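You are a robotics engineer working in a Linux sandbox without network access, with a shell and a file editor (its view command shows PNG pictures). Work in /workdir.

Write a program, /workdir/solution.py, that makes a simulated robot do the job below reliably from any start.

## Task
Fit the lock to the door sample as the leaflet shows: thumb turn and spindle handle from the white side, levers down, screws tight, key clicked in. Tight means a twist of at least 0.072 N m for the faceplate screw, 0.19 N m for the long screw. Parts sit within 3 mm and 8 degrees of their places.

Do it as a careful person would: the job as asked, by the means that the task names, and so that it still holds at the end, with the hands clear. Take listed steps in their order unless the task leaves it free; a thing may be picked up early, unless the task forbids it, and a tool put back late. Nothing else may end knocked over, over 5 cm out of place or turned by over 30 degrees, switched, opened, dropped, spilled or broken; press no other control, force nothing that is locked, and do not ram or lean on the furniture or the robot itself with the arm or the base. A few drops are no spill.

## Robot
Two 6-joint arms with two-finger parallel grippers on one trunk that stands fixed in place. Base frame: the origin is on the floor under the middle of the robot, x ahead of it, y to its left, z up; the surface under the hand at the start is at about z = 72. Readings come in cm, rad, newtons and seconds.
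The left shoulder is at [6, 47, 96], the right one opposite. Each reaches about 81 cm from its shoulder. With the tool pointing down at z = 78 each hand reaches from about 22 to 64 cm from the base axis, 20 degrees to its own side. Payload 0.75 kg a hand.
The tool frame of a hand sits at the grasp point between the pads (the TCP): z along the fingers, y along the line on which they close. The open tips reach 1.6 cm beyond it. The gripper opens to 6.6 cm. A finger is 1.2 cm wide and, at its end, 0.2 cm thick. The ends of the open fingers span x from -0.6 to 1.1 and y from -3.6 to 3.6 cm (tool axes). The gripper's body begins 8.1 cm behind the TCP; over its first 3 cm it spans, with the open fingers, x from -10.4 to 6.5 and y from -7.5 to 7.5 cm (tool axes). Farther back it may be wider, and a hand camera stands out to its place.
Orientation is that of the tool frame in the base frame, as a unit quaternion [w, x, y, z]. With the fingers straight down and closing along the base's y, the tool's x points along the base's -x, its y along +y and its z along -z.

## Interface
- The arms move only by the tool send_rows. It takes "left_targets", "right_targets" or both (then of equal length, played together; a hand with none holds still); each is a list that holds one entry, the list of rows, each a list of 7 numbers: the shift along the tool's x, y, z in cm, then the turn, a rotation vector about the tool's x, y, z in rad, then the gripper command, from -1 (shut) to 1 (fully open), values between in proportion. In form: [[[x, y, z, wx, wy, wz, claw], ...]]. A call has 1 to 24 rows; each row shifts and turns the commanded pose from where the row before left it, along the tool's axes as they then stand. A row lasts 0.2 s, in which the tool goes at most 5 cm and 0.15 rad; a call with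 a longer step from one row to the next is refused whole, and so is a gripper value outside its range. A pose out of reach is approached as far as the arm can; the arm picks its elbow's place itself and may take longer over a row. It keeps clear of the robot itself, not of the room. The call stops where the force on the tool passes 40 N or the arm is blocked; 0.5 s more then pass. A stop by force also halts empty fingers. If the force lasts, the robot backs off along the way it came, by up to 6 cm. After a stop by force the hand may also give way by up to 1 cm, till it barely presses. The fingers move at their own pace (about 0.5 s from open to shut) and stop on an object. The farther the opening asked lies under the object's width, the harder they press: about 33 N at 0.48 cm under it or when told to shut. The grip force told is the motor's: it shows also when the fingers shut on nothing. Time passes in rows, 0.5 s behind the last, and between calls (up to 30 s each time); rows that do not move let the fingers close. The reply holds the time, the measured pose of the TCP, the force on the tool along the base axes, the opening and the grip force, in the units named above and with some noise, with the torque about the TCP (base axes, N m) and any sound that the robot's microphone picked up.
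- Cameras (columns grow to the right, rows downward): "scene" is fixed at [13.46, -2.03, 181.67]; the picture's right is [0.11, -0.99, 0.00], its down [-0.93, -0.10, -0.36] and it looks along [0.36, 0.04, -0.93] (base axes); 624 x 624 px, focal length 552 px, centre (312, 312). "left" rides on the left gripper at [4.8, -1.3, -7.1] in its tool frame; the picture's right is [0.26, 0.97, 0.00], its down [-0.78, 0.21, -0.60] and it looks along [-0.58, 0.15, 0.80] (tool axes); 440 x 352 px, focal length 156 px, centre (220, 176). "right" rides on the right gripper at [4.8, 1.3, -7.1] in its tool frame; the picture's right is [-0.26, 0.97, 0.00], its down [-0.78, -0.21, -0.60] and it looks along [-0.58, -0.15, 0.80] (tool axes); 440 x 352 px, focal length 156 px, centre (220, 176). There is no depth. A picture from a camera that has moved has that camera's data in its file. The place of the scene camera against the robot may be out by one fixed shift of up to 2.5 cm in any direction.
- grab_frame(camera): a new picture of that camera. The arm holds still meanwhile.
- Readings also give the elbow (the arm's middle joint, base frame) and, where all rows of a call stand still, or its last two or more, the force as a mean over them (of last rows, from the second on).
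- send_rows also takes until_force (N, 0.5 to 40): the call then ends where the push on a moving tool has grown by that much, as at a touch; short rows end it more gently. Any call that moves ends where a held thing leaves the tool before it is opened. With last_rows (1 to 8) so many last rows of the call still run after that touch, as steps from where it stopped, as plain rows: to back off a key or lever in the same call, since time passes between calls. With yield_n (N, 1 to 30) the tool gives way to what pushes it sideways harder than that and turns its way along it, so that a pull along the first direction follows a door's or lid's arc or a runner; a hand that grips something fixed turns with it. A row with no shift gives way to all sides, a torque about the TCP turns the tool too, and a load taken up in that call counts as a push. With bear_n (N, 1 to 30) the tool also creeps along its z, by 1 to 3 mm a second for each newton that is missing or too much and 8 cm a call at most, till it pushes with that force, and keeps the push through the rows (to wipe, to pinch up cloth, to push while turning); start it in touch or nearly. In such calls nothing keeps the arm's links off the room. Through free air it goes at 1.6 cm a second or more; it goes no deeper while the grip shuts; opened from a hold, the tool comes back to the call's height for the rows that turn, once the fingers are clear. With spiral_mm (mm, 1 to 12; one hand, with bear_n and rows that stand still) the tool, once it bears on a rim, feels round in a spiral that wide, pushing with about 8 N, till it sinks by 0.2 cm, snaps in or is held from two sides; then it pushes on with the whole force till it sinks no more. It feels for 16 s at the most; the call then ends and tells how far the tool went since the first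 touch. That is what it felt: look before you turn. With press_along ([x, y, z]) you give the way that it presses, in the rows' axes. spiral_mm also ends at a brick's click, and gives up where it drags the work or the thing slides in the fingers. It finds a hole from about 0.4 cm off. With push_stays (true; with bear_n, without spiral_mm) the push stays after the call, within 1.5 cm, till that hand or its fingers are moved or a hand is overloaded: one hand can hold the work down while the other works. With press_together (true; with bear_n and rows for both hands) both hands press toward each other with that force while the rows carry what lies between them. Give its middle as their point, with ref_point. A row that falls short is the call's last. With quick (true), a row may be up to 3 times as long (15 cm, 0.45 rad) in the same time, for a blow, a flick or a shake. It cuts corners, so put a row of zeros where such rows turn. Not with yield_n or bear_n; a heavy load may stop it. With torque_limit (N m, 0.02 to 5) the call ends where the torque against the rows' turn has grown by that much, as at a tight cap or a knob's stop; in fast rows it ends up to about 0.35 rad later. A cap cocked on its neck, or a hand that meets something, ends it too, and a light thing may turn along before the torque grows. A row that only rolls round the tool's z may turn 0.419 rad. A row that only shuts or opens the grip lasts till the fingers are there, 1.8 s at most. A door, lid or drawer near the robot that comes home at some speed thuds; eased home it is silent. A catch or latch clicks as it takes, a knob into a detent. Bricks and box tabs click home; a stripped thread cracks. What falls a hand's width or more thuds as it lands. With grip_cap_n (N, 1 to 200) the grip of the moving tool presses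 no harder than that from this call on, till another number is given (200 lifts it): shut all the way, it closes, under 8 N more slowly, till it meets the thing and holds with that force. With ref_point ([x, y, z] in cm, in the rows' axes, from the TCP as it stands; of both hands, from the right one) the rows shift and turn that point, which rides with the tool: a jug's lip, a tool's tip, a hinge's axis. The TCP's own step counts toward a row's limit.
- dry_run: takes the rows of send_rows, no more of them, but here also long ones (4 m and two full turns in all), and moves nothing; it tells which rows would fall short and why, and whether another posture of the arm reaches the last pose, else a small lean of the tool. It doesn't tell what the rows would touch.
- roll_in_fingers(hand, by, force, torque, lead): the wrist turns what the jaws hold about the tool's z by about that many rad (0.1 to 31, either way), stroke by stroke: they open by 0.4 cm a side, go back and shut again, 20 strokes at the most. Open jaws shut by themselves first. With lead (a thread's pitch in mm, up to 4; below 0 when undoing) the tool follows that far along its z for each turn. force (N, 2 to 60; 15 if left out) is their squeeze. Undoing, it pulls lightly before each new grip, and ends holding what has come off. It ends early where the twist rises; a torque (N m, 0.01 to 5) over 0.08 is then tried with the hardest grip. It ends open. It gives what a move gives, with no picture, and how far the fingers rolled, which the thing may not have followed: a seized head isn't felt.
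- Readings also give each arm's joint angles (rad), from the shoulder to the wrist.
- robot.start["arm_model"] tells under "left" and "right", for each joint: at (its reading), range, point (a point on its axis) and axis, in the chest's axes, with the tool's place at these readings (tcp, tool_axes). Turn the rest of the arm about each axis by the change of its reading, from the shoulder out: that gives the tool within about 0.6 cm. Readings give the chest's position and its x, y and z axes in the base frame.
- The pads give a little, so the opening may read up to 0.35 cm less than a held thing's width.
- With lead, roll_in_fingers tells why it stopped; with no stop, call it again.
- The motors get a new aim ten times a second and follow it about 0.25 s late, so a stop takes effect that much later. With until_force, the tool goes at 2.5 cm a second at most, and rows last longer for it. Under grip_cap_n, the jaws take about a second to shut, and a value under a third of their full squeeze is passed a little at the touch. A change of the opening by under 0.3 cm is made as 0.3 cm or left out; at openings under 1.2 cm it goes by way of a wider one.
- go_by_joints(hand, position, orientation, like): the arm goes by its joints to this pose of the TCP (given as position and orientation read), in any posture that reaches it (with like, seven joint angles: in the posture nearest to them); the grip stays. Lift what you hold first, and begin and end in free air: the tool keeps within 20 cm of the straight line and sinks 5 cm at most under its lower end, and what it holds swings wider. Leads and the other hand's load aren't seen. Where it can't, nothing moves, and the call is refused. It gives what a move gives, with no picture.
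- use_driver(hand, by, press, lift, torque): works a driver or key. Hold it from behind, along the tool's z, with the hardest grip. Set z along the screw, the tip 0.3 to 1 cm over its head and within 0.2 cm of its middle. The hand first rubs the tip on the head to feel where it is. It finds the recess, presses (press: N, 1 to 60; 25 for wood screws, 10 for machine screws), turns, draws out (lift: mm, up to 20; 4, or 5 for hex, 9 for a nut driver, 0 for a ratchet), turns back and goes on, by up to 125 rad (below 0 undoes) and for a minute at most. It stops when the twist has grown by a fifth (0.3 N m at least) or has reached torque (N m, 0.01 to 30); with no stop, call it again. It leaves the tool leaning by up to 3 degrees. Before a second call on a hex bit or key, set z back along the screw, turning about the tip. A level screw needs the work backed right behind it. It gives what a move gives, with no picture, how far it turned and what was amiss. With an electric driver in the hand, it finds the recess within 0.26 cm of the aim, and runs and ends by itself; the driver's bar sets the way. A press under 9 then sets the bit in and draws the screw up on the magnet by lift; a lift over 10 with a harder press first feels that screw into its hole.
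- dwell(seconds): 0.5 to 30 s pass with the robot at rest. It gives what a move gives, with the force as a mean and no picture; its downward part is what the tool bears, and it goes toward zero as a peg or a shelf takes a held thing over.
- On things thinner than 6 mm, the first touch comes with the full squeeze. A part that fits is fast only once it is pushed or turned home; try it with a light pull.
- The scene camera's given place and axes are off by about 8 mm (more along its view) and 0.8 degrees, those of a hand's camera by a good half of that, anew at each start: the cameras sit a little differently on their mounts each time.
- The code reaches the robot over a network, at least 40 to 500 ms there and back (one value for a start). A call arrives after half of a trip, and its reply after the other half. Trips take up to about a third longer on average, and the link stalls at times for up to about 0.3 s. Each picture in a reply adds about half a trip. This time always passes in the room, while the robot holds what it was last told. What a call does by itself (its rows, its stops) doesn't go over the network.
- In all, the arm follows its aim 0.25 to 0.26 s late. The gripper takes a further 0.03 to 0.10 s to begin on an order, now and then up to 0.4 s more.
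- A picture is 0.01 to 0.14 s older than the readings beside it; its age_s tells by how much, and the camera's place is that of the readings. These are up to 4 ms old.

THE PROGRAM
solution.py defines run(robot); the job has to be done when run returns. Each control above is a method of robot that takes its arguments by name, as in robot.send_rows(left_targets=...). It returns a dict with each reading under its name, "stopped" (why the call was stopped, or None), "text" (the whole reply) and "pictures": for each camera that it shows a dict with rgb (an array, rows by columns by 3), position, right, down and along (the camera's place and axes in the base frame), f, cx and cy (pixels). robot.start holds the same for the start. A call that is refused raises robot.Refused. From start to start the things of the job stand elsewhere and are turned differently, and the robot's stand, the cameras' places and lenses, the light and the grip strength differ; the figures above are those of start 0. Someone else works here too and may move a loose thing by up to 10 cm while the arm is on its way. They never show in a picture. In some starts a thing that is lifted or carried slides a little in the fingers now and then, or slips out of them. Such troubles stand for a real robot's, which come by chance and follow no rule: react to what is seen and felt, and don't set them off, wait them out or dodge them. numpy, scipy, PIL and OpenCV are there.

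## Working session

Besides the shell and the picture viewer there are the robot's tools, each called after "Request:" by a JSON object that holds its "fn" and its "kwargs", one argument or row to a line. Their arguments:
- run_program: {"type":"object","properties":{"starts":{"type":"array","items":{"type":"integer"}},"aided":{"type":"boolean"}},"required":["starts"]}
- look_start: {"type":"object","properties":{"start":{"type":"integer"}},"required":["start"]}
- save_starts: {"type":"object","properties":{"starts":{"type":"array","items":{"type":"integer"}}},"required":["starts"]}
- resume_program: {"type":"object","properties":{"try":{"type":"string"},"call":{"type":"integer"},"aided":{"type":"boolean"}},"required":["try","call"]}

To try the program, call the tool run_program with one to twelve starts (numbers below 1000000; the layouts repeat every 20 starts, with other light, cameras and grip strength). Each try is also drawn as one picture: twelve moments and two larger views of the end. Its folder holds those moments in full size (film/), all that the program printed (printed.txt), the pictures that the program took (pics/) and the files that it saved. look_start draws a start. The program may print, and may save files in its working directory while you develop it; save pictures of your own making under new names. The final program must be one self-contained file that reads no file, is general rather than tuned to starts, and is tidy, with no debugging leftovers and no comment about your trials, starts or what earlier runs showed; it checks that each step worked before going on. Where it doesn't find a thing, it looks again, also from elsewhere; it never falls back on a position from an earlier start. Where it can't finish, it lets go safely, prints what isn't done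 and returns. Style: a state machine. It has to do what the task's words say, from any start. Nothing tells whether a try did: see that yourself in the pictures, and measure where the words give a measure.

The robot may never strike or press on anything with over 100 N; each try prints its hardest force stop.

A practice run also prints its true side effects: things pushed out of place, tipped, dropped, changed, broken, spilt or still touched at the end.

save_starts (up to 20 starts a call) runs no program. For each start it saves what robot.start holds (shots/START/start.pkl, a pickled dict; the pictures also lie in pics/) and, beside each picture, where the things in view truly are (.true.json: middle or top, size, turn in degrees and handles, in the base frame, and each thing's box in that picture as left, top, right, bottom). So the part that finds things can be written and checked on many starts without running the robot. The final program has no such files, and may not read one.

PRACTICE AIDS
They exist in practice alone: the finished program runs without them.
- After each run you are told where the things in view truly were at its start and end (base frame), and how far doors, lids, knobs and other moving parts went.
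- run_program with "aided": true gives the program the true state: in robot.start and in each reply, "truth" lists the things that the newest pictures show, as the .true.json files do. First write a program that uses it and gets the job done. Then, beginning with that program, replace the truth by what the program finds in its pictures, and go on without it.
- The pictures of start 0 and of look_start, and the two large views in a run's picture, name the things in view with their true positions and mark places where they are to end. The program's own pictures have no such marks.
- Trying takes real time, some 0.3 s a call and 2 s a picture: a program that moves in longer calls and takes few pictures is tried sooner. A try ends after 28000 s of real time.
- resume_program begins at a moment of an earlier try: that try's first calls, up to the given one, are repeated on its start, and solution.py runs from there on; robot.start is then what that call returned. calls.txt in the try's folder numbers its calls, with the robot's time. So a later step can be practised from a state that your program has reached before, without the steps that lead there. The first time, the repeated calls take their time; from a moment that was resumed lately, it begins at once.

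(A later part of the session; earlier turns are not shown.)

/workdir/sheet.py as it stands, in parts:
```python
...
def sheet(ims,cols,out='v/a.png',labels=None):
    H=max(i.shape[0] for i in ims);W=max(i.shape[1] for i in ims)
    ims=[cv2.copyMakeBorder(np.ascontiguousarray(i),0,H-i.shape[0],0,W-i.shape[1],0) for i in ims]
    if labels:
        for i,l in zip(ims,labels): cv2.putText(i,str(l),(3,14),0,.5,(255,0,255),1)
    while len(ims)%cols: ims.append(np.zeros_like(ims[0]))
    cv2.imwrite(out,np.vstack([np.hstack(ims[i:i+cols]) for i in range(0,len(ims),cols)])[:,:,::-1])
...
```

View /workdir/v/a.png

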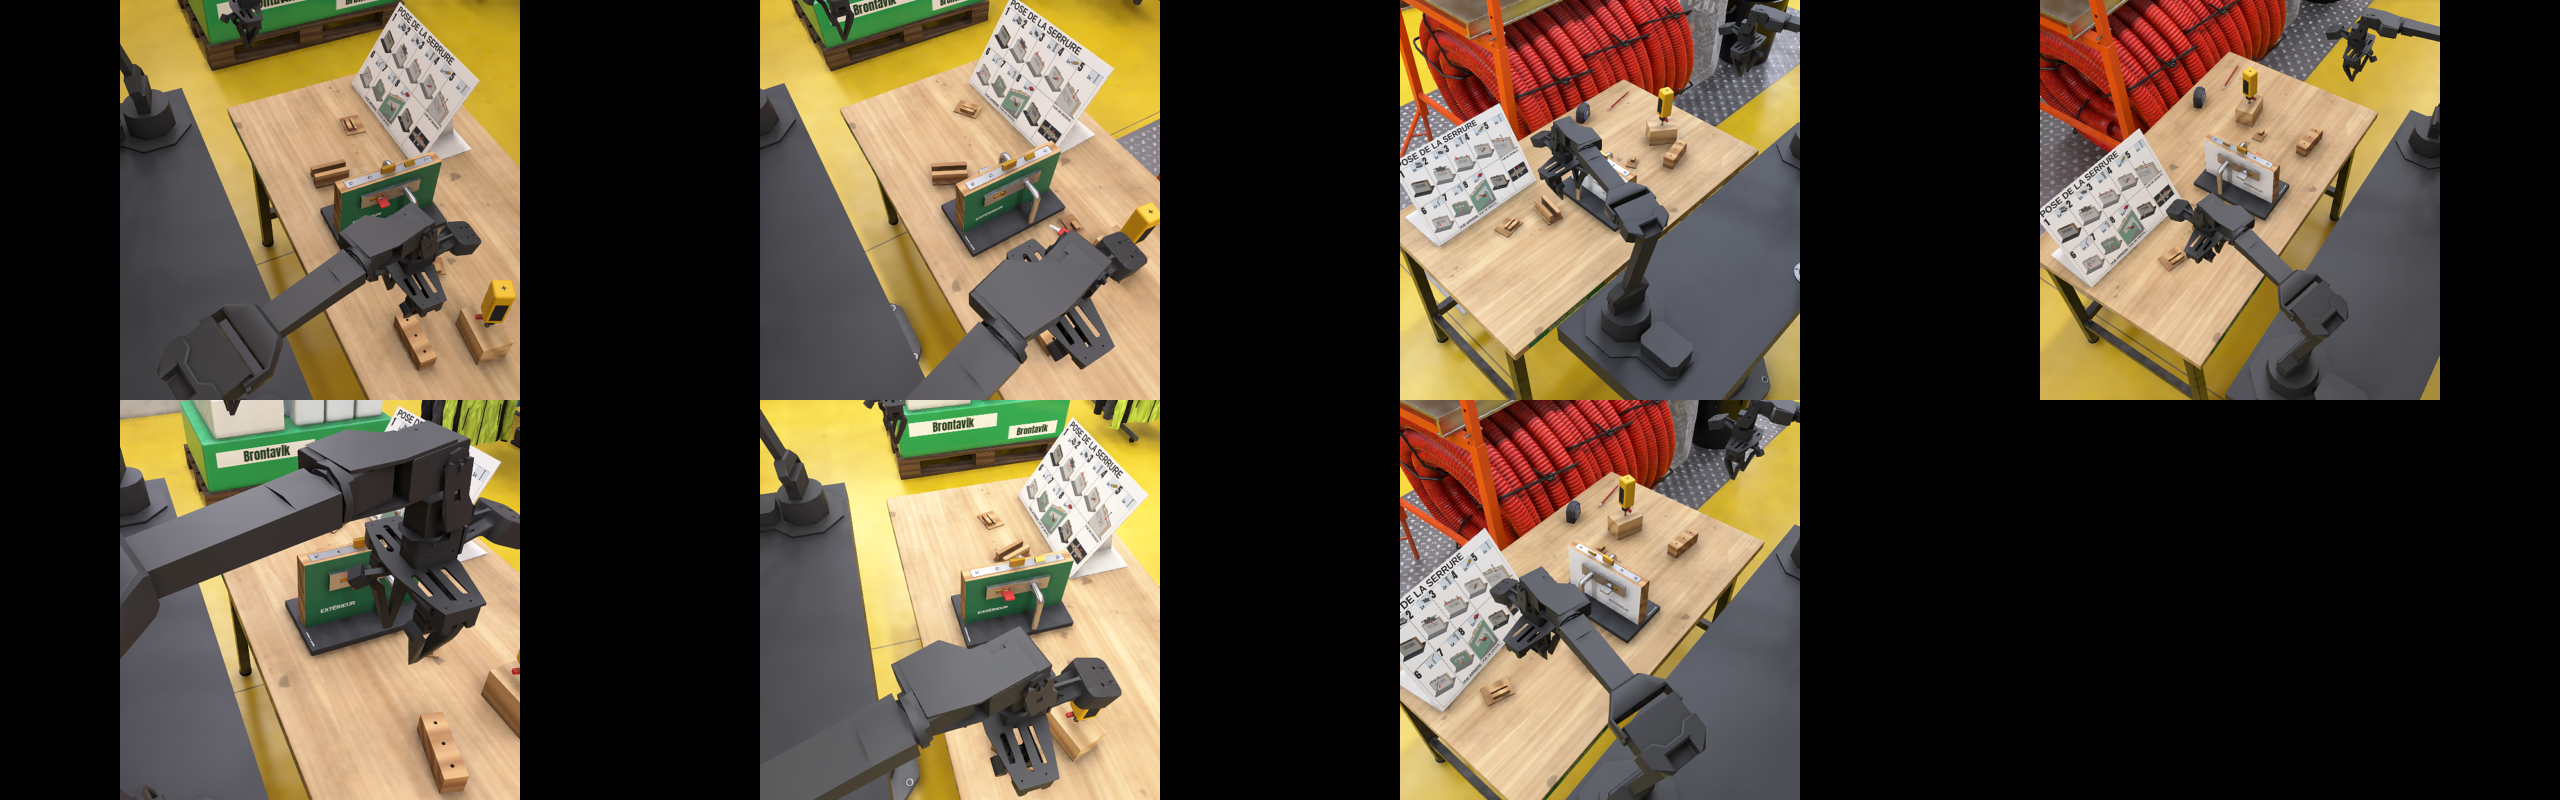

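View /workdir/runs/130_start304/film.png

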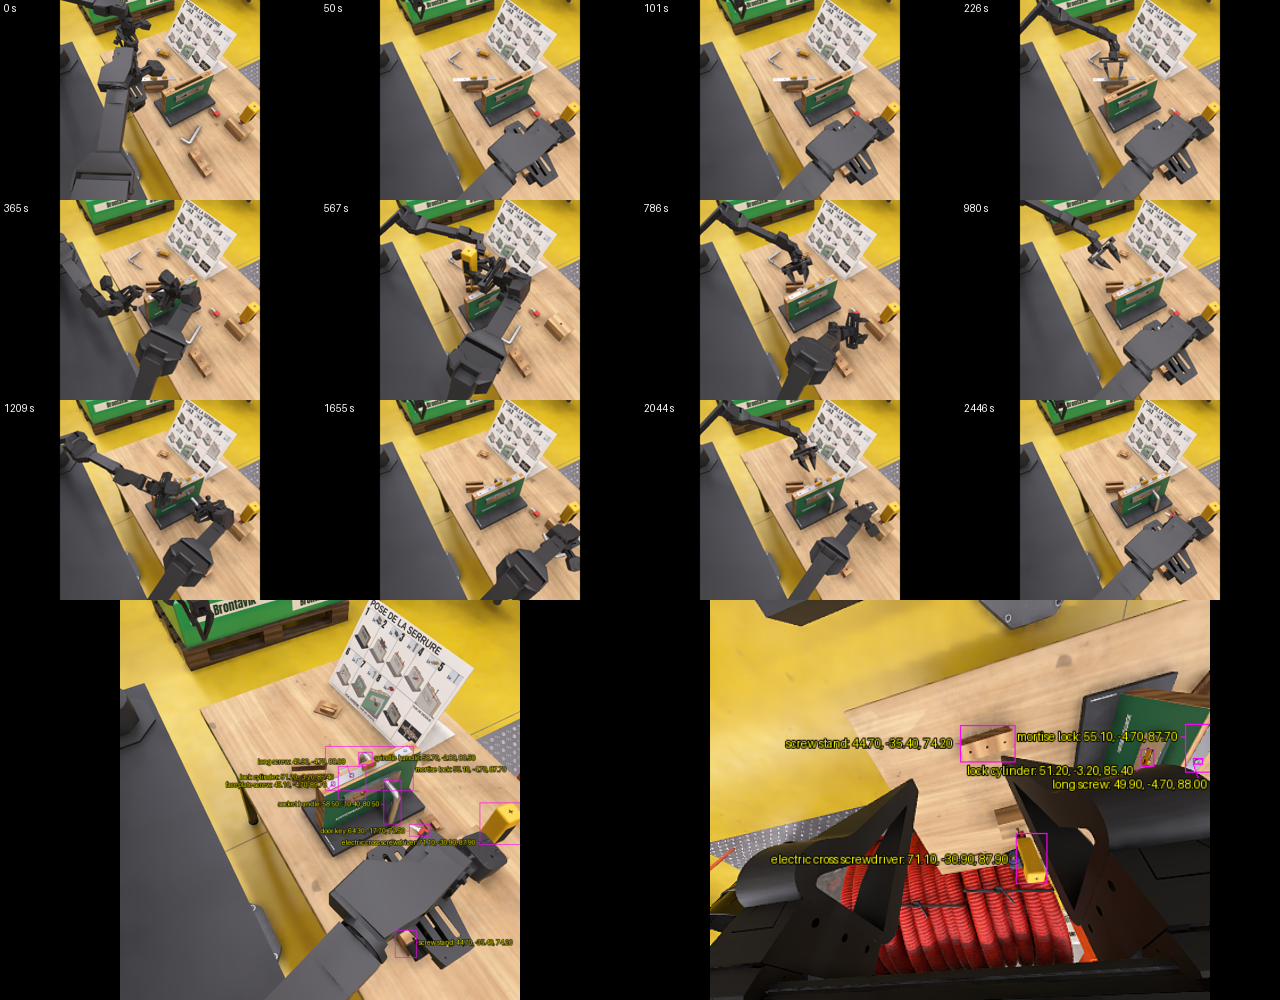

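```bash
cd /workdir && cat src/80_steps.py src/90_machine.py
```

```text
# ----------------------------------------------------------------------------
# The steps of the job.
# ----------------------------------------------------------------------------

FREE_REACH, LADEN_REACH, WRIST_REACH = 74.5, 68.0, 58.5     # level distances from a shoulder
DOOR_HOLDS = 6.5                                            # a push that does not slide the door sample
PAYLOAD = 7.0
SPINDLE_SEAT = pose((SPINDLE_X, PLATE_FACE, HOLE_HEIGHT))


class Job(Inserting):
    def __init__(self, robot):
        super().__init__(robot)
        self.door_place = None      # where the door sample stood at first

    # Where the door sample stands

    def site_costs(self, shifts, purpose):
        """What speaks against each shift of the door sample, above all for the part that is to go in next:
        the arms' reach, and things that stand in the way of its base or of the hanging levers."""
        door, solids = self.door.pose, self.scene.solids([self.door, *self.door.borne])

        def beyond(arm, point, reach):
            return np.maximum(arm.span(place(door, point) + shifts) - reach, 0)

        def hindrance(arm, way):
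            lever = place(door, [(SPINDLE_X, -y * arm.sense, 3.4) for y in PLATE_FACE + NECK + np.arange(way + 1)])
            return (5 * np.maximum(0.8 - gaps(lever + shifts[:, None], TUBE, solids), 0)
                    + beyond(arm, (SPINDLE_X, -22.6 * arm.sense, 0), WRIST_REACH))

        laden = [beyond(arm, PILOT_X * X, LADEN_REACH) for arm in (self.left, self.right)]
        screws = (beyond(self.right, PILOT_X * X, FREE_REACH) + np.min(laden, 0)
                  + beyond(self.left, 0 * X, LADEN_REACH - 2))
        spindle, socket = hindrance(self.left, 11), hindrance(self.right, 5)
        needs = {self.lock: 4 * screws + 2 * (laden[1] > 1.5) + 4 * np.minimum(spindle + socket, 1),
                 self.spindle: 20 * spindle + 4 * np.minimum(socket, 1), self.socket: 20 * socket}
        base = place(door, lattice((-14.5, -8.5), (14.5, 8.5), 1) + 0.4 * Z)
        rim = np.vstack([base[0], base[-1], base[:, 0], base[:, -1]])
        room = np.array([gaps(rim + share * shifts[:, None], 0, solids) for share in np.linspace(0, 1, 6)])
        length = np.linalg.norm(shifts, axis=1)
        return (needs[purpose] + 3 * (length > 0) + 0.3 * length + 0.3 * np.abs(shifts[:, 1])
                + 1000 * (room.min(0) < np.minimum(room[0] - 0.1, 1)) + 2 * np.maximum(2.5 - room[-1], 0))

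    def site_door(self, purpose):
        """Slides the door sample to where there is reach and room to put a part in."""
        if self.door_place is None:
            self.door_place = self.door.pose[:3, 3]
        for _ in range(3):
            shifts = lattice((-16, -8), (16, 8), 1).reshape(-1, 3)
            away = self.door.pose[:3, 3] + shifts - self.door_place
            shifts = shifts[(np.abs(away[:, :2] - (-5.5, 0)) < (10, 8.5)).all(1) | ~shifts.any(1)]
            shift = shifts[self.site_costs(shifts, purpose).argmin()]
            if not shift.any():
                return
            self.shift_door(shift)

    def return_door(self):
        for _ in range(3):
            away = flat(self.door_place - self.door.pose[:3, 3])
            if np.linalg.norm(away) < 3.8:
                return
            self.shift_door(away - 2 * unit(away))
        raise Trouble("the door sample is not back in its place")

    def shift_door(self, shift):
        """The arm whose soft waist has less to bear slides the door sample, and takes some of its weight meanwhile."""
        door, way, options = self.door, unit(shift), []
        for arm in self.scene.arms:
            places = [shifted(door.pose, shift + 6 * way), door.pose]
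            merits, joints = rate(arm, door, door.grasps, places, without=door.borne)
            merits = np.minimum(merits, rate(arm, door, door.grasps, [door.pose])[0])
            points = place(door.pose, door.grasps["pose"][:, :3, 3])
            merits -= (0.3 * np.abs(np.cross(points - arm.shoulder[:3, 3], way)[:, 2])
                       + (0.1 + abs(way[1])) * np.abs(door.grasps["pose"][:, 0, 3]))
            options += [(merits[choice], arm, door.grasps[choice], joints[choice, -1]) for choice in best_of(merits, 1)]
        if not options:
            raise Trouble("the hands find no way to shift the door sample")
        _, arm, grasp, standoff = max(options, key=lambda option: option[0])
        self.park(arm.other)
        self.take(arm, door, grasp, standoff)
        with door.trying(grasp):
            arm.haul(shifted(arm.tool.pose, shift), 25, force=3 * way + PAYLOAD * Z)
        arm.rest()
        self.release_door(arm)
        self.find_door()

    def release_door(self, arm):
        self.let_go(arm)
        self.note(self.door, upright(self.door.pose), 0.4, 3)
        self.park(arm)

    # The lock and its screws

    def fit_lock(self):
        arm, lock = self.left, self.lock
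        course = Course(lock, self.door, [pose(DOOR_TOP * Z)], -Z, (0, 0, -7.4), 7.1, hover=3.5)
        self.door.shape = door_shape(lock_in=course.engaged)
        self.fetch(arm, course, lift=6, tilt=20)
        eyes = self.oversee(course, 17)
        self.enter(course, eyes, 0.6)
        if not self.slide(course, 0.6, longest=1.2):
            raise Trouble("the lock sticks in its mortise")
        self.door.shape = door_shape(lock_in=True)
        for radius in (0.15, 0.2, 0.25, 0.3, 0.3):
            self.bear(course, 0.3, 2)
            self.stir(course, radius, 3)
            self.let_go(arm, self.door)
            self.door.loosen(lying(self.door.pose, 0.1, 0.4))
            lock.reset(self.door, pose((DOOR_TOP + 0.15) * Z), doubt([0.1, 0.1, 0.15], [1, 0.6, 0.5]))
            if lock in self.see([arm, *eyes], self.door, lock) and course.short + 11 * abs(lock.local[2, 0]) < 0.19:
                self.scene.tie(lock, self.door, course.place(0), doubt([0.1, 0.08, 0.02], [0.5, 0.1, 0.3]))
                return
            self.take(arm, lock, lock.taken, arm.joints)
        raise Trouble("the faceplate does not lie flush")

    def set_screw(self, screw, x):
        arm, length = self.right, screw.shape.length
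        seats = spun(pose((x, 0, DOOR_TOP + PROUD + 0.2)))
        course = Course(screw, self.door, seats, -Z, -length * Z, length - PROUD - 0.2, hover=2)
        self.fetch(arm, course, lift=length - 0.5, tilt=60)
        eyes = self.oversee(course, 11)
        for _ in range(6):
            self.enter(course, eyes, 0.4)
            if arm.haul(course.tool(0), 1.5, stride=0.6) < 0.5:
                break
            self.draw_out(course)
        else:
            raise Trouble(f"the {screw.name} does not go in")
        self.let_go(arm, self.door)
        screw.reset(self.door, pose((x, 0, DOOR_TOP + PROUD)), doubt(0.03, [1, 1, 0]))
        self.confirm(screw, [arm, *eyes])

    def drive(self, screw):
        """Sets the bit on a screw and bears on it, which starts the motor, until the clutch clicks.
        The screw is tight if it has sunk by then, or if the clutch clicks again on a second go."""
        arm, clicks = self.driver.bearer or self.right, 0
        if arm.span(screw.pose[:3, 3]) > max(LADEN_REACH, arm.other.span(screw.pose[:3, 3])) + 1.5:
            arm = arm.other
        course = Course(self.driver, screw, spun(np.eye(4)), -Z, (0, 0, 0), 0, hover=3)
        self.fetch(arm, course, lift=8, tilt=25)
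        eyes = self.oversee(course, 12)
        self.glance(course, eyes)
        for _ in range(10):
            self.creep(course, eyes, 0.25)
            for depth in (0.5, 0.75, 1.0, 1.25):
                if course.short < 0.4 - depth:
                    arm.follow(arm.track([course.tool(-depth)]), pace=0.06, free=False)
            if course.astray < 0.13:
                if self.press(course, (2, 4, 7, 10, 13) + (16,) * 8) and not self.press(course, (16, 16)):
                    clicks += 1
                    if screw.local[2, 3] + course.short < DOOR_TOP + PROUD - 0.3 or clicks > 1:
                        break
                screw.loosen(doubt([0, 0, 0.25], 0))
                self.driver.loosen(0.2 * self.driver.play)
        else:
            raise Trouble(f"the {screw.name} is not tight")
        self.draw_bit(course)
        screw.reset(self.door, pose((*screw.local[:2, 3], DOOR_TOP + 0.4)), doubt(0.03, [1, 1, 0]))

    def find_block(self, arm):
        """The hand that bears the driver sees only what is under it, so it goes all round the block's place."""
        block, was, tool = self.block, self.block.pose, arm.tool.pose
        options = [(0.55, was)]
        for angle in np.arange(0, 360, 72) + RANDOM.uniform(0, 72):
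            lookout = shifted(tool, 2 * Z + 2 * flat(tool[:3, 2]) + 6.5 * turn(Z * angle * DEG) @ X)
            with suppress(Trouble):
                arm.travel(arm.nearest(lookout, arm.joints), pace=3, tilt=25)
            views = {arm: arm.look()}
            for shift in lattice((-9, -9), (9, 9), 3).reshape(-1, 3):
                block.reset(None, shifted(was, shift), lying(was, 1.5, 8))
                fit = self.scene.fit(views, block)[0]
                options.append((fit.proof, upright(fit.poses[0])))
        where = max(options, key=lambda option: option[0])[1]
        block.reset(None, where, lying(was, 0.5, 3))
        if where is was:
            raise Trouble("the tool block is nowhere to be seen")

    def stow_driver(self):
        arm = self.right
        seats = [pose(0.6 * Z, turn(Z * angle * DEG)) for angle in (0, -9, 9, -18, 18)]
        course = Course(self.driver, self.block, seats, -Z, (0, 0, 0), 6.4)
        self.fetch(arm, course, lift=8, tilt=25)
        if not course.engaged and not any(self.see([arm], self.block) for _ in range(2)):
            self.find_block(arm)
            self.fetch(arm, course, lift=8, tilt=25)
        self.enter(course, [], 0.6)
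        self.slide(course, 0.2, longest=1.2)
        if course.short > 1.5:
            raise Trouble("the driver sticks in its block")
        self.let_go(arm)
        self.driver.loosen(doubt(0.15, 1.5))
        if not self.see([arm], self.driver):
            self.examine(self.driver, [arm])

    # The parts that go in from the sides

    def fit_level(self, arm, course, lift, distance, back):
        """Puts a part in along a level way and presses it home, if need be while the other hand holds `back`."""
        part = course.part
        self.fetch(arm, course, lift)
        self.scene.snapped &= course.engaged
        eyes = self.oversee(course, distance)
        self.enter(course, eyes, 0.55)
        if back is self.spindle or not self.send_home(course, eyes, DOOR_HOLDS):
            self.brace(arm.other, back, part.pose[:3, 3])
            self.send_home(course, [], 11 if back is self.door else 6)
        if back is self.spindle and self.scene.snapped:
            back.reset(self.door, SPINDLE_SEAT, doubt([0.04, 0.15, 0.04], 1.5))
        if not course.is_home(0.25):
            raise Trouble(f"the {part.name} does not go home")
        self.let_go(arm, self.door)
        if arm.other.backing is not None:
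            self.withdraw(arm.other)
        self.door.loosen(lying(self.door.pose, 0.2, 0.7))
        part.reset(self.door, inverse(self.door.pose) @ course.place(0.05), doubt([0.04, 0.2, 0.04], 1.5))
        self.confirm(part, [arm, *eyes])
        if not course.is_home(0.3):
            raise Trouble(f"the {part.name} has not stayed home")

    def fit_cylinder(self):
        course = Course(self.cylinder, self.door, [pose((CYLINDER_X, -0.1, HOLE_HEIGHT))], -Y, (-0.8, -3, 0), 6.02)
        self.fit_level(self.left, course, 3, 14, self.door)

    def fit_spindle(self):
        course = Course(self.spindle, self.door, [SPINDLE_SEAT], -Y, -SPINDLE * Y, SPINDLE)
        self.fit_level(self.left, course, 6, 14, self.door)
        self.spindle.play = doubt([0.03, 0.5, 0.03], [2, 1, 2])

    def fit_socket(self):
        seat = pose(-2 * PLATE_FACE * Y, turn(np.pi * Z))
        course = Course(self.socket, self.spindle, [seat], Y, (0, 0, 0), 1.76, snaps=True)
        self.fit_level(self.right, course, 6, 12, self.spindle)

    def fit_key(self):
        course = Course(self.key, self.cylinder, [pose(-3 * Y)], Y, 2.6 * Y, 2.6, snaps=True)
        self.fit_level(self.right, course, 3, 10, self.cylinder)

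    # After trouble

    def recover(self):
        """Brings both arms to rest and clear of things, and finds out anew what they hold."""
        for arm in self.scene.arms:
            arm.rest()
            arm.links.loosen(np.eye(6) * (0.3 * DEG) ** 2)
        for arm in self.scene.arms:
            if arm.load is self.door:
                self.release_door(arm)
            elif arm.load is not None and arm.opening < 0.08:
                self.lose(arm)
        for arm in self.free_arms:
            with suppress(Trouble):
                if arm.claw == -1 or arm.clearance(arm.joints) < 1.5:
                    self.withdraw(arm)
            self.park(arm)
        for arm in self.scene.arms:
            if arm.load is not None:
                self.draw_out(self.course)
                arm.load.mishaps += 1
                is_found = any(self.regain(arm) for _ in range(2))
                is_awkward = arm.load.mishaps > 2 and arm.load.weight < 2
                if (is_awkward or not is_found) and not self.course.engaged:
                    self.park(arm.other)
                    self.lay_down(arm)
        if self.scene.floor == BENCH:
            self.find_door()

    def lose(self, arm):
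        """The load has left the fingers: it has either sunk into its hole or fallen somewhere."""
        part, course = arm.load, self.course
        part.known, arm.load = course.engaged, None
        part.hand_to(self.door if course.engaged and part is not self.driver else None)
        if course.engaged and course.way[2] < -0.5:
            part.local = shifted(part.local, -course.short * Z)

    def give_up(self):
        """Leaves nothing in the hands, and the tool and the door sample in their places if it can."""
        troubles = Trouble, self.robot.Refused, np.linalg.LinAlgError
        with suppress(*troubles):
            self.recover()
            if self.driver.bearer is not None:
                self.stow_driver()
        for arm in self.scene.arms:
            with suppress(*troubles):
                self.unload(arm)
        with suppress(*troubles):
            if self.door_place is not None and len(self.free_arms) == 2:
                self.return_door()
        for arm in self.scene.arms:
            with suppress(*troubles):
                self.unload(arm)

    def unload(self, arm):
        if arm.load is not None and (arm.load is self.door or self.course.engaged):
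            self.let_go(arm)
        elif arm.load is not None:
            self.lay_down(arm)
        self.park(arm)

    def clear_hands(self):
        for arm in self.scene.arms:
            self.park(arm)


# ----------------------------------------------------------------------------
# The state machine.
# ----------------------------------------------------------------------------

class State(Enum):
    FIND_DOOR = "find the door sample"
    FIND_THINGS = "find the parts and the driver"
    DOOR_IN_REACH = "slide the door sample within reach"
    LOCK = "put the lock into its mortise"
    SET_NEAR = "set the near faceplate screw"
    SET_FAR = "set the far faceplate screw"
    DRIVE_FAR = "tighten the far faceplate screw"
    DRIVE_NEAR = "tighten the near faceplate screw"
    STOW = "put the driver back"
    CYLINDER = "put the cylinder in from the white side"
    SET_LONG = "set the long screw"
    DRIVE_LONG = "tighten the long screw"
    STOW_AGAIN = "put the driver back for good"
    ROOM_FOR_SPINDLE = "make room for the spindle handle"
    SPINDLE = "put the spindle handle in from the white side"
    ROOM_FOR_SOCKET = "make room for the socket handle"
    SOCKET = "snap the socket handle on"
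    KEY = "click the key in"
    DOOR_BACK = "slide the door sample back"
    CLEAR = "take the hands clear"
    RECOVER = "recover from trouble"
    GIVE_UP = "let go safely"
    END = "end"


ATTEMPTS = 7


def steps(job):
    """The working states in their order, each with its action. An action raises Trouble unless it has worked."""
    near, far, long = job.screws
    return {
        State.FIND_DOOR: job.find_door,
        State.FIND_THINGS: job.find_things,
        State.DOOR_IN_REACH: lambda: job.site_door(job.lock),
        State.LOCK: job.fit_lock,
        State.SET_NEAR: lambda: job.set_screw(near, -PILOT_X),
        State.SET_FAR: lambda: job.set_screw(far, PILOT_X),
        State.DRIVE_FAR: lambda: job.drive(far),
        State.DRIVE_NEAR: lambda: job.drive(near),
        State.STOW: job.stow_driver,
        State.CYLINDER: job.fit_cylinder,
        State.SET_LONG: lambda: job.set_screw(long, LONG_SCREW_X),
        State.DRIVE_LONG: lambda: job.drive(long),
        State.STOW_AGAIN: job.stow_driver,
        State.ROOM_FOR_SPINDLE: lambda: job.site_door(job.spindle),
        State.SPINDLE: job.fit_spindle,
        State.ROOM_FOR_SOCKET: lambda: job.site_door(job.socket),
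        State.SOCKET: job.fit_socket,
        State.KEY: job.fit_key,
        State.DOOR_BACK: job.return_door,
        State.CLEAR: job.clear_hands,
    }


def run(robot):
    job = Job(robot)
    actions = {**steps(job), State.RECOVER: job.recover}
    pending, failures = list(steps(job)), 0
    state = pending[0]
    while state is not State.END:
        if state is State.GIVE_UP:
            job.give_up()
            print("Not done:", "; ".join(step.value for step in pending))
            return
        try:
            actions[state]()
        except (Trouble, robot.Refused, np.linalg.LinAlgError) as trouble:
            print(f"Could not {state.value}: {trouble}")
            failures += 1
            state = State.RECOVER if failures < ATTEMPTS else State.GIVE_UP
        else:
            if state is not State.RECOVER:
                pending, failures = pending[1:], 0
            state = pending[0] if pending else State.END
    print("The lock is fitted.")
```

```bash
cd /workdir && cat src/75_hands.py src/78_fitting.py
```

```text
# ----------------------------------------------------------------------------
# Taking, handing over and letting go.
# ----------------------------------------------------------------------------

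class Handling(Bench):
    course = None       # that of the part that was fetched last

    def clasp(self, arm, part, grasp, standoff):
        """Goes to the standoff, looks, closes in and shuts the fingers on a part."""
        giver, seated = part.bearer, part.parent is self.door
        with part.trying(grasp):
            arm.grip(grasp["opening"])
            arm.travel(standoff)
            for back in (1.8, 0.0):
                if not self.see([arm] if giver is None else [arm, giver], *[self.door] * seated, part):
                    raise Trouble(f"the {part.name} is not where it was")
                ahead = part.pose @ grasp["pose"] @ pose(-back * Z)
                if np.linalg.norm(difference(ahead @ pose(-1.8 * Z), arm.tool.pose)[:3]) > 2:
                    raise Trouble(f"the {part.name} has moved")
                arm.line(ahead)
            arm.settle(part.pose @ grasp["pose"], doubt(0.12, 1.5), tries=4)
            if not -min(0.5, 0.6 * grasp["width"]) < arm.grip(0) - grasp["width"] < 0.6:
                raise Trouble(f"the fingers missed the {part.name}")

    def brace(self, arm, part, point):
        """Grips a part where it stands, in line with a point, to hold it against the other hand."""
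        merits, joints = rate(arm, part, part.grasps, [part.pose])
        merits -= 0.4 * np.linalg.norm(np.cross(place(part.pose, part.grasps["pose"][:, :3, 3]) - point, Y), axis=1)
        for choice in best_of(merits, 60):
            grasp = part.grasps[choice]
            if arm.clearance(joints[choice], [part], grasp["opening"]).min() > 0.5:
                self.clasp(arm, part, grasp, joints[choice, -1])
                arm.backing = arm.tool.pose
                return
        raise Trouble(f"the {arm.name} hand finds no hold on the {part.name}")

    @staticmethod
    def withdraw(arm):
        """Takes a hand that bears nothing away from what it touches."""
        arm.backing = None
        arm.rest()
        if arm.claw == -1:
            arm.grip(arm.opening + 1.5)
        arm.back_off()

    def take(self, arm, part, grasp, standoff):
        """Takes a part from where it is, be it in the other hand."""
        giver = part.bearer
        self.clasp(arm, part, grasp, standoff)
        if part in self.rests and self.rests[part][0].parent is part:
            self.rests[part][0].hand_to(None)
        part.hand_to(arm.tool)
        arm.load, hand = part, inverse(part.local)
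        lever = -place(hand, FINGERTIP)
        part.loosen(doubt([0.06, 0.12, 0.06], 3, hand[:3, :3], lever))
        part.play = doubt([0.3, 0.05, 0.3], [6, 8, 6], hand[:3, :3], lever)
        given, part.taken = part.taken, grasp.copy()
        if giver is not None:
            giver.load = None
            giver.grip(given["opening"])
            giver.back_off()

    def check_hold(self, arm, eyes=(), marks=()):
        """Sees where the marks are, and how the load lies in the hand now."""
        part = arm.load
        seen = self.see([arm, *eyes], *marks, part) if arm.holds else []
        if part not in seen:
            raise Trouble(f"the {part.name} has slipped")
        if marks and marks[0] not in seen:
            raise Trouble(f"the {marks[0].name} is not where it was")

    def regain(self, arm):
        """Looks for the load in the fingers, however it has swung or rolled there; tells whether it is found."""
        part, eye, options = arm.load, arm.other, []
        with suppress(Trouble):
            self.watch(eye, part.outline(), unit(part.pose[:3, 3] - eye.shoulder[:3, 3]) - 0.4 * Z, 18)
        views, local = {arm: arm.look(), eye: eye.look()}, part.local
        as_wide = part.grasps[np.abs(part.grasps["width"] - arm.opening) < 0.35]
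        if not arm.holds and len(as_wide):
            part.taken = as_wide[np.trace(local[:3, :3] @ as_wide["pose"][:, :3, :3], axis1=1, axis2=2).argmax()]
            local = inverse(part.taken["pose"])
        for angle in range(-90, 91, 15):
            part.reset(arm.tool, pose(FINGERTIP, turn(Y * angle * DEG)) @ pose(-FINGERTIP) @ local, 3 * part.play)
            options.append((self.scene.fit(views, part)[0].proof - 0.001 * abs(angle), part.local))
        part.local = max(options, key=lambda option: option[0])[1]
        part.taken["width"] = arm.opening
        return self.scene.sight(views, part)

    @staticmethod
    def let_go(arm, parent=None):
        part = arm.load
        arm.relax()
        part.hand_to(parent)
        part.play, arm.load = None, None
        arm.grip(part.taken["opening"])
        arm.back_off()

    def lay_down(self, arm):
        """Lays the load on a free spot of the bench, as low as it can be brought."""
        part, count = arm.load, 8000
        tools, balls = np.tile(np.eye(4), (count, 1, 1)), part.shape.balls(part.local)
        tools[:, :3, :3] = Rotation.from_quat(RANDOM.normal(size=(count, 4))).as_matrix()
        tools[:, 2, 3] = BENCH + np.maximum((balls[:, 3] - place(tools, balls[:, :3])[..., 2]).max(1) + 0.1,
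                                            (HAND_RADII - hands(tools, part.taken["opening"])[..., 2]).max(1) + 0.25)
        tools[:, :2, 3] = RANDOM.uniform((44, 15), (62, 42), (count, 2)) * [1, -arm.sense]
        joints = arm.solve(np.stack([pose(4 * Z) @ tools, tools, tools @ pose(-STANDOFF * Z)], 1))
        centres = place(tools, balls[:, :3])
        room = gaps(centres, balls[:, 3], self.scene.solids([part]))
        merits = np.where((leeway(joints).min(-1) > 0.1) & (room > 0.7),
                          0.4 * np.minimum(room, 3) + 0.1 * np.minimum(room, 8) - centres[..., 2].mean(1), -np.inf)
        for choice in best_of(merits.ravel(), 600):
            tool, way = tools[choice % count], joints[divmod(choice, count)]
            if arm.clearance(way, opening=part.taken["opening"], laden=False).min() > 0.2:
                arm.travel(way[0], pace=3)
                arm.line(tool, free=False)
                self.let_go(arm)
                part.known = False
                return
        raise Trouble(f"there is no room to lay the {part.name} down")

    @staticmethod
    def first_grasp(part, arm, end_merits, lift):
        """How to take a part up: if it can be with a grasp that suits its end, else with one that leads there,
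        else with any, to lay it down in a better way."""
        places = [shifted(part.pose, lift * Z), part.pose]
        for least in (0, -0.4):
            rated = {hand: rate(hand, part, part.grasps, places, least) for hand in (arm, arm.other)}
            for choice in best_of(rated[arm][0] + end_merits, 1):
                return arm, part, part.grasps[choice], rated[arm][1][choice, -1]
            for hand in (arm.other, arm) if lift else ():
                row = relay(part, hand, part.grasps, rated[hand][0], arm, end_merits)
                if row is not None:
                    return hand, part, row[0], rated[hand][1][part.grasps == row[0]][0, -1]
        for hand in (arm, arm.other) if lift and part.parent is None and not part.borne else ():
            for choice in best_of(rated[hand][0], 1):
                return hand, part, part.grasps[choice], rated[hand][1][choice, -1]
        raise Trouble(f"the hands find no way to take the {part.name}")

    def pick(self, part, arm, end_merits, lift):
        self.take(*self.first_grasp(part, arm, end_merits, lift))
        hand, part.mishaps = part.bearer, 0
        hand.line(shifted(hand.tool.pose, lift * Z), free=False)
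        self.check_hold(hand)

    def hand_over(self, part, arm, end_merits):
        giver = part.bearer
        row = relay(part, giver, part.held, np.zeros(1), arm, end_merits)
        _, showing, standoff = meeting(part, giver, *row[:2]) if row else (0, None, None)
        self.park(giver.other)
        if showing is None:
            self.lay_down(giver)
            raise Trouble(f"the hands find no way to turn the {part.name} round")
        giver.travel(showing, pace=3)
        if not giver.holds:
            raise Trouble(f"the {part.name} has slipped")
        self.take(giver.other, part, row[1], standoff)
        self.check_hold(giver.other, [giver])

    def fetch(self, arm, course, lift, tilt=180):
        """Gets the part into the arm's hand and, unless it is in its hole already, brings it before that."""
        part, self.course = course.part, course
        if part.bearer is None:
            self.examine(part, [arm] if course.engaged else self.free_arms)
        end_merits = course.rate(arm, part.grasps)[0]
        if part.bearer is None:
            self.pick(part, arm, end_merits, 0 if course.engaged else lift)
        for _ in range(5):
            merit, seat, posture = course.rate(arm, part.held, least=-0.2)
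            course.seat = course.seats[seat[0]]
            if course.engaged:
                misses = [np.linalg.norm(difference(course.place(0, seat), part.pose)) for seat in course.seats]
                course.seat = course.seats[np.argmin(misses)]
                return
            if part.bearer is arm and np.isfinite(merit[0]):
                self.park(arm.other)
                arm.travel(posture[0], pace=3, tilt=tilt)
                return
            self.hand_over(part, arm, end_merits)
        raise Trouble(f"the {part.name} does not come to lie right in the hand")


# ----------------------------------------------------------------------------
# Putting a part into its hole.
# ----------------------------------------------------------------------------

SIDE_PUSH = 9.5     # for a harder one the aim would lead the soft waist so far that the arm counts as blocked


class Inserting(Handling):
    def oversee(self, course, distance):
        """Has the free arm watch the part and its hole, if it can, across the view of the hand that bears it."""
        eye, way = course.part.bearer.other, course.way
        balls = course.part.shape.balls(course.place(course.entry + 1))[:, :3]
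        hole = place(course.place(course.entry), course.tip)
        across = unit(np.cross(way, hole - eye.other.camera.pose[:3, 3]))
        across *= np.sign(across @ (hole - eye.shoulder[:3, 3]))
        direction = across + 0.5 * way if way[2] < -0.5 else (0.8, 0.3 * way[1], -0.5)
        near = balls[np.linalg.norm(balls - hole, axis=1) < 0.8 * distance]
        points = np.vstack([near[::len(near) // 8 + 1], hole + np.outer((-2, 0, 0, 2), X)])
        tools = [course.tool(course.entry / 2), course.tool(0), course.tool(0) @ pose(-STANDOFF * Z)]
        try:
            self.watch(eye, points, direction, distance, [eye.other.nearest(tool, eye.other.joints) for tool in tools])
        except Trouble:
            return []
        return [eye]

    def glance(self, course, eyes):
        """The hand that bears the part, and those that watch, see how it stands to the door."""
        marks = [self.door] * (course.parent.parent is self.door) + [course.parent]
        if self.lock.parent is self.door and course.way[2] < -0.5 and self.door in marks:
            marks.insert(1, self.lock)
        self.check_hold(course.part.bearer, eyes, marks)

    def creep(self, course, eyes, beyond, aside=(0, 0)):
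        """Takes aim from 1 cm off and goes on slowly, one way, as if the tip went in by so much. On a level
        way the soft waist lets a tip that touches slide forward, so the aim lies on the hole's near side."""
        arm, slip = course.part.bearer, 0.18 * (abs(course.way[2]) < 0.5)
        aside = np.subtract(aside, (slip, 0))
        if course.short < course.entry + 0.3:
            arm.lean(course.tool(course.entry + 0.3, aside), -course.way)
        arm.line(course.tool(course.entry + 1, aside))
        self.glance(course, eyes)
        for short in (0.6, 0.25):
            arm.follow(arm.track([course.tool(course.entry + short, aside)]))
        arm.follow(arm.track([course.tool(course.entry - beyond - slip, aside)]), pace=0.06, free=False)

    def enter(self, course, eyes, beyond):
        """Creeps up to the hole, time and again, until the tip goes in. Where a good aim fails, it aims aside."""
        aims = [(0, 0), (0, 0), (0, 0.07), (0, -0.07), (0.07, 0), (-0.07, 0), (0, 0.14), (0, -0.14)]
        self.glance(course, eyes)
        for attempt in range(12):
            if course.short < course.entry - beyond:
                return
            self.creep(course, eyes, beyond, aims[0])
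            if attempt > 1 and course.short > course.entry - 0.55 * beyond and course.part not in self.screws:
                self.stir(course, 0.25, 1.5)
            if course.short < course.entry - 0.55 * beyond:
                return
            if np.linalg.norm(course.miss()[:2] - aims[0]) < 0.09:
                aims.append(aims.pop(0))
            course.part.loosen(0.05 * course.part.play)
        raise Trouble(f"the {course.part.name} does not go in")

    def stir(self, course, radius, force):
        """Leans the part on what stops it, leads it twice round its way and rocks it about that."""
        arm, tools = course.part.bearer, []
        axis, tool = pose(place(course.part.pose, course.tip), course.frame), course.tool(course.short)
        for share in np.linspace(0, 1, 25)[1:]:
            size, angle = radius * np.sin(np.pi * share) ** 0.5, 4 * np.pi * share
            step = pose((size * np.cos(angle), size * np.sin(angle), 0.15), turn(Z * size * 0.2 * np.sin(1.5 * angle)))
            tools.append(axis @ step @ inverse(axis) @ tool)
        arm.target = arm.joints
        arm.follow(arm.track(tools), pace=0.6, force=force * course.way, free=False)

    def bear(self, course, stride, force):
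        """Aims the part a stride further and pushes on it; a hand that backs the work pushes back."""
        arm = course.part.bearer
        if arm.other.backing is not None:
            arm.other.lean(arm.other.backing, -course.way, -min(force + 1, SIDE_PUSH + 0.5) * course.way)
        miss = difference(course.tool(course.short), arm.tool.pose)
        miss[:3] -= course.way * (miss[:3] @ course.way)
        miss /= max(1, 2.5 * np.linalg.norm(miss[:3]), 25 * np.linalg.norm(miss[3:]))
        course.trim = 0.75 * course.trim + 0.6 * miss
        arm.lean(nudged(course.tool(course.short - stride), course.trim), course.way, force * course.way)

    def slide(self, course, near, limit=5.0, longest=0.8):
        """Slides a part that has gone in on to within `near` of its seat, and stirs it where it sticks."""
        stride, force, patience = 0.3, 0.5, 3.0
        while course.short > near and patience > 0:
            before, most = course.short, limit * (0.6 if patience == 3 else 1)
            self.bear(course, stride, force)
            gain = before - course.short
            if gain < 0.08 and force >= most:
                force *= 0.7
                self.stir(course, 0.3 - 0.05 * patience, force)
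                patience -= 0.2 if before - course.short > 0.1 else 1
            force = np.clip(force + np.clip(1.5 - 2 * gain / stride, -1, 1.5), 0, most)
            stride = np.clip(1.3 * gain + 0.1, 0.1, min(longest, course.short + 0.2))
        return course.short <= near

    def press(self, course, forces):
        """Pushes on a part by one force after the other, until it clicks or strays; tells whether it clicked."""
        clicks = self.scene.clicks
        for force in forces:
            self.bear(course, 0.1, force)
            if self.scene.clicks > clicks or course.astray > 0.3 + 0.02 * force:
                break
        return self.scene.clicks > clicks

    def squeeze(self, course):
        """Pushes a part against the backing hand. Until it snaps in, both hands then press harder and harder."""
        arm, still = course.part.bearer, [[[0, 0, 0, 0, 0, 0, -1]] * 5]
        self.press(course, np.linspace(2, SIDE_PUSH, 5))
        for force in range(12, 26, 2):
            if self.scene.snapped or course.astray > 0.025 * force:
                return
            if arm.call(self.robot.send_rows, left_targets=still, right_targets=still,
                        bear_n=force, press_together=True)["stopped"]:
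                arm.other.rest()
                arm.rest()
                return

    @staticmethod
    def ease_off(course):
        """Takes the push off. The joints are led nowhere, and a backing hand goes on leaning on the door,
        lest the hands pull the part out again."""
        arm = course.part.bearer
        if arm.other.backing is None:
            arm.relax()
        else:
            arm.other.relax(-SIDE_PUSH / 2 * course.way)
            arm.rest()

    def send_home(self, course, eyes, limit):
        """Slides and presses a part on by a force up to a limit, or squeezes it in; sees whether it is home."""
        arm, near = course.part.bearer, self.slide(course, 0.45, limit)
        if course.snaps and arm.other.backing is not None and course.short < 0.8:
            self.squeeze(course)
        elif near:
            self.press(course, np.linspace(0, limit, 5)[1:])
        self.ease_off(course)
        self.door.loosen(lying(self.door.pose, 0.2, 0.7))
        self.see([arm, *eyes], self.door, course.parent, course.part)
        return course.is_home(0.15)

    def draw_bit(self, course):
        """Pulls lightly and turns back by degrees, as the twist that is left clamps the bit in the recess."""
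        arm, seated, short = self.driver.bearer, self.driver.pose, course.short
        for angle in np.arange(0, 18, 1.5):
            arm.lean(nudged(seated, np.r_[0.8 * Z, angle * DEG * Z]) @ inverse(self.driver.local), Z)
            if course.short > short + 0.45:
                break
        arm.line(shifted(arm.tool.pose, 4 * Z), free=False)

    def draw_out(self, course):
        """Takes a part back from its hole, if a light pull does it."""
        arm = course.part.bearer
        if course.astray < 2 and -2 < course.short < course.entry + 0.5:
            if course.parent in self.screws:
                self.draw_bit(course)
            else:
                arm.haul(shifted(arm.tool.pose, (course.short - course.hover) * course.way), 6)
                arm.relax()
```

```bash
cd /workdir && cat fs.py sheet.py; for s in 304 306 309; do echo $s; ls runs/130_start$s/pics/*.png | xargs -n1 basename | sort -n | tail -$([ $s = 304 ] && echo 130 || echo 14) | tr '\n' ' '; echo; done; head -c 600 runs/130_start304/calls.txt
```

```text
import sys,glob,cv2
from sheet import sheet
run=glob.glob('runs/%03d*'%int(sys.argv[1].split('_')[0])+('start'+sys.argv[1].split('_')[1] if '_' in sys.argv[1] else ''))[0]; ims=[]
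for a in sys.argv[2:]:
    if a.replace('-','').isdigit():
        r=[int(x) for x in a.split('-')]; ims+=[run+'/fits/%03d.jpg'%i for i in range(r[0],r[-1]+1)]
    else: ims+=sorted(glob.glob(run+'/'+a))
sheet([cv2.imread(f)[:,:,::-1] for f in ims],min(3,len(ims)))
import pickle,cv2,numpy as np
def sheet(ims,cols,out='v/a.png',labels=None):
    H=max(i.shape[0] for i in ims);W=max(i.shape[1] for i in ims)
    ims=[cv2.copyMakeBorder(np.ascontiguousarray(i),0,H-i.shape[0],0,W-i.shape[1],0) for i in ims]
    if labels:
        for i,l in zip(ims,labels): cv2.putText(i,str(l),(3,14),0,.5,(255,0,255),1)
    while len(ims)%cols: ims.append(np.zeros_like(ims[0]))
    cv2.imwrite(out,np.vstack([np.hstack(ims[i:i+cols]) for i in range(0,len(ims),cols)])[:,:,::-1])
def crop(im,x0,y0,x1,y1,s): return cv2.resize(im[y0:y1,x0:x1],None,fx=s,fy=s,interpolation=cv2.INTER_CUBIC)
def load(run): return pickle.load(open(f'runs/{run}/log.pkl','rb'))
304
663_right.png 664_left.png 666_right.png 667_left.png 674_left.png 676_left.png 700_right.png 717_right.png 718_left.png 720_left.png 724_right.png 726_right.png 732_left.png 734_left.png 778_right.png 779_left.png 781_left.png 787_right.png 788_left.png 790_right.png 791_left.png 798_left.png 800_left.png 845_right.png 860_right.png 861_left.png 871_left.png 875_right.png 879_left.png 881_left.png 883_left.png 885_left.png 887_left.png 891_right.png 893_right.png 895_right.png 897_right.png 899_right.png 902_right.png 906_right.png 908_right.png 914_right.png 921_left.png 922_right.png 924_left.png 925_right.png 931_left.png 932_right.png 939_right.png 940_left.png 942_right.png 943_left.png 948_right.png 949_left.png 955_right.png 956_left.png 959_right.png 960_left.png 967_left.png 969_left.png 996_right.png 1011_right.png 1012_left.png 1014_left.png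 1021_right.png 1022_left.png 1024_right.png 1025_left.png 1032_left.png 1034_left.png 1058_right.png 1073_right.png 1074_left.png 1077_left.png 1082_right.png 1083_left.png 1085_right.png 1086_left.png 1092_left.png 1094_left.png 1120_right.png 1127_right.png 1128_left.png 1131_right.png 1135_right.png 1137_right.png 1152_left.png 1155_right.png 1158_right.png 1160_right.png 1163_left.png 1165_left.png 1167_left.png 1169_left.png 1171_left.png 1175_right.png 1177_right.png 1179_right.png 1181_right.png 1183_right.png 1186_right.png 1189_right.png 1191_right.png 1200_left.png 1203_right.png 1206_right.png 1209_right.png 1217_left.png 1220_right.png 1223_right.png 1226_right.png 1232_left.png 1235_right.png 1238_right.png 1242_right.png 1244_right.png 1252_left.png 1255_right.png 1258_right.png 1261_right.png 1267_left.png 1270_right.png 1273_right.png 1277_right.png 1284_left.png 1287_right.png 1296_right.png 1298_right.png 1314_left.png 1317_right.png 
306
856_right.png 857_left.png 860_right.png 863_right.png 865_right.png 869_right.png 872_right.png 874_right.png 893_right.png 897_right.png 901_left.png 903_left.png 926_left.png 929_right.png 
309
729_right.png 734_right.png 740_right.png 741_left.png 743_right.png 744_left.png 761_right.png 762_left.png 766_right.png 767_left.png 774_right.png 776_right.png 798_left.png 801_right.png 
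1 1.5 s send_rows
2 4.2 s send_rows
3 4.4 s grab_frame
4 7.4 s send_rows
5 7.7 s grab_frame
6 10.6 s send_rows
7 10.8 s grab_frame
8 13.6 s send_rows
9 13.8 s grab_frame
10 16.4 s send_rows
11 16.6 s grab_frame
12 19.4 s send_rows
13 20.5 s send_rows
14 23.2 s send_rows
15 23.4 s grab_frame
16 26.4 s send_rows
17 26.6 s grab_frame
18 29.4 s send_rows
19 29.6 s grab_frame
20 32.1 s send_rows
21 32.3 s grab_frame
22 35.2 s send_rows
23 35.4 s grab_frame
24 38.3 s send_rows
25 44.1 s send_rows
26 44.3 s grab_frame
27 49.5 s send_rows
28 54.8 s send_rows
29 55.0 s grab_frame
30 60.8 s send_rows
31
```

```bash
cd /workdir && cat > ps.py <<'E'
import sys,glob,cv2
from sheet import sheet
ims=[];lab=[]
for a in sys.argv[2:]:
    r,n=a.split(':'); run='runs/%s_start%s'%tuple(r.split('_'))
    for k in n.split(','):
        f=glob.glob(f'{run}/pics/{int(k):03d}_*.png')[0]; ims.append(cv2.imread(f)[:,:,::-1]); lab.append(r+' '+f.split('/')[-1])
sheet(ims,4,out='v/%s.png'%sys.argv[1],labels=lab)
E
python3 ps.py a 130_306:893,897,901,903 130_309:766,767,774,776; python3 ps.py b 130_304:1127,1128,1131,1135,1137,1152,1155,1158,1160,1186,1189,1191
```

```text
(no output)
```

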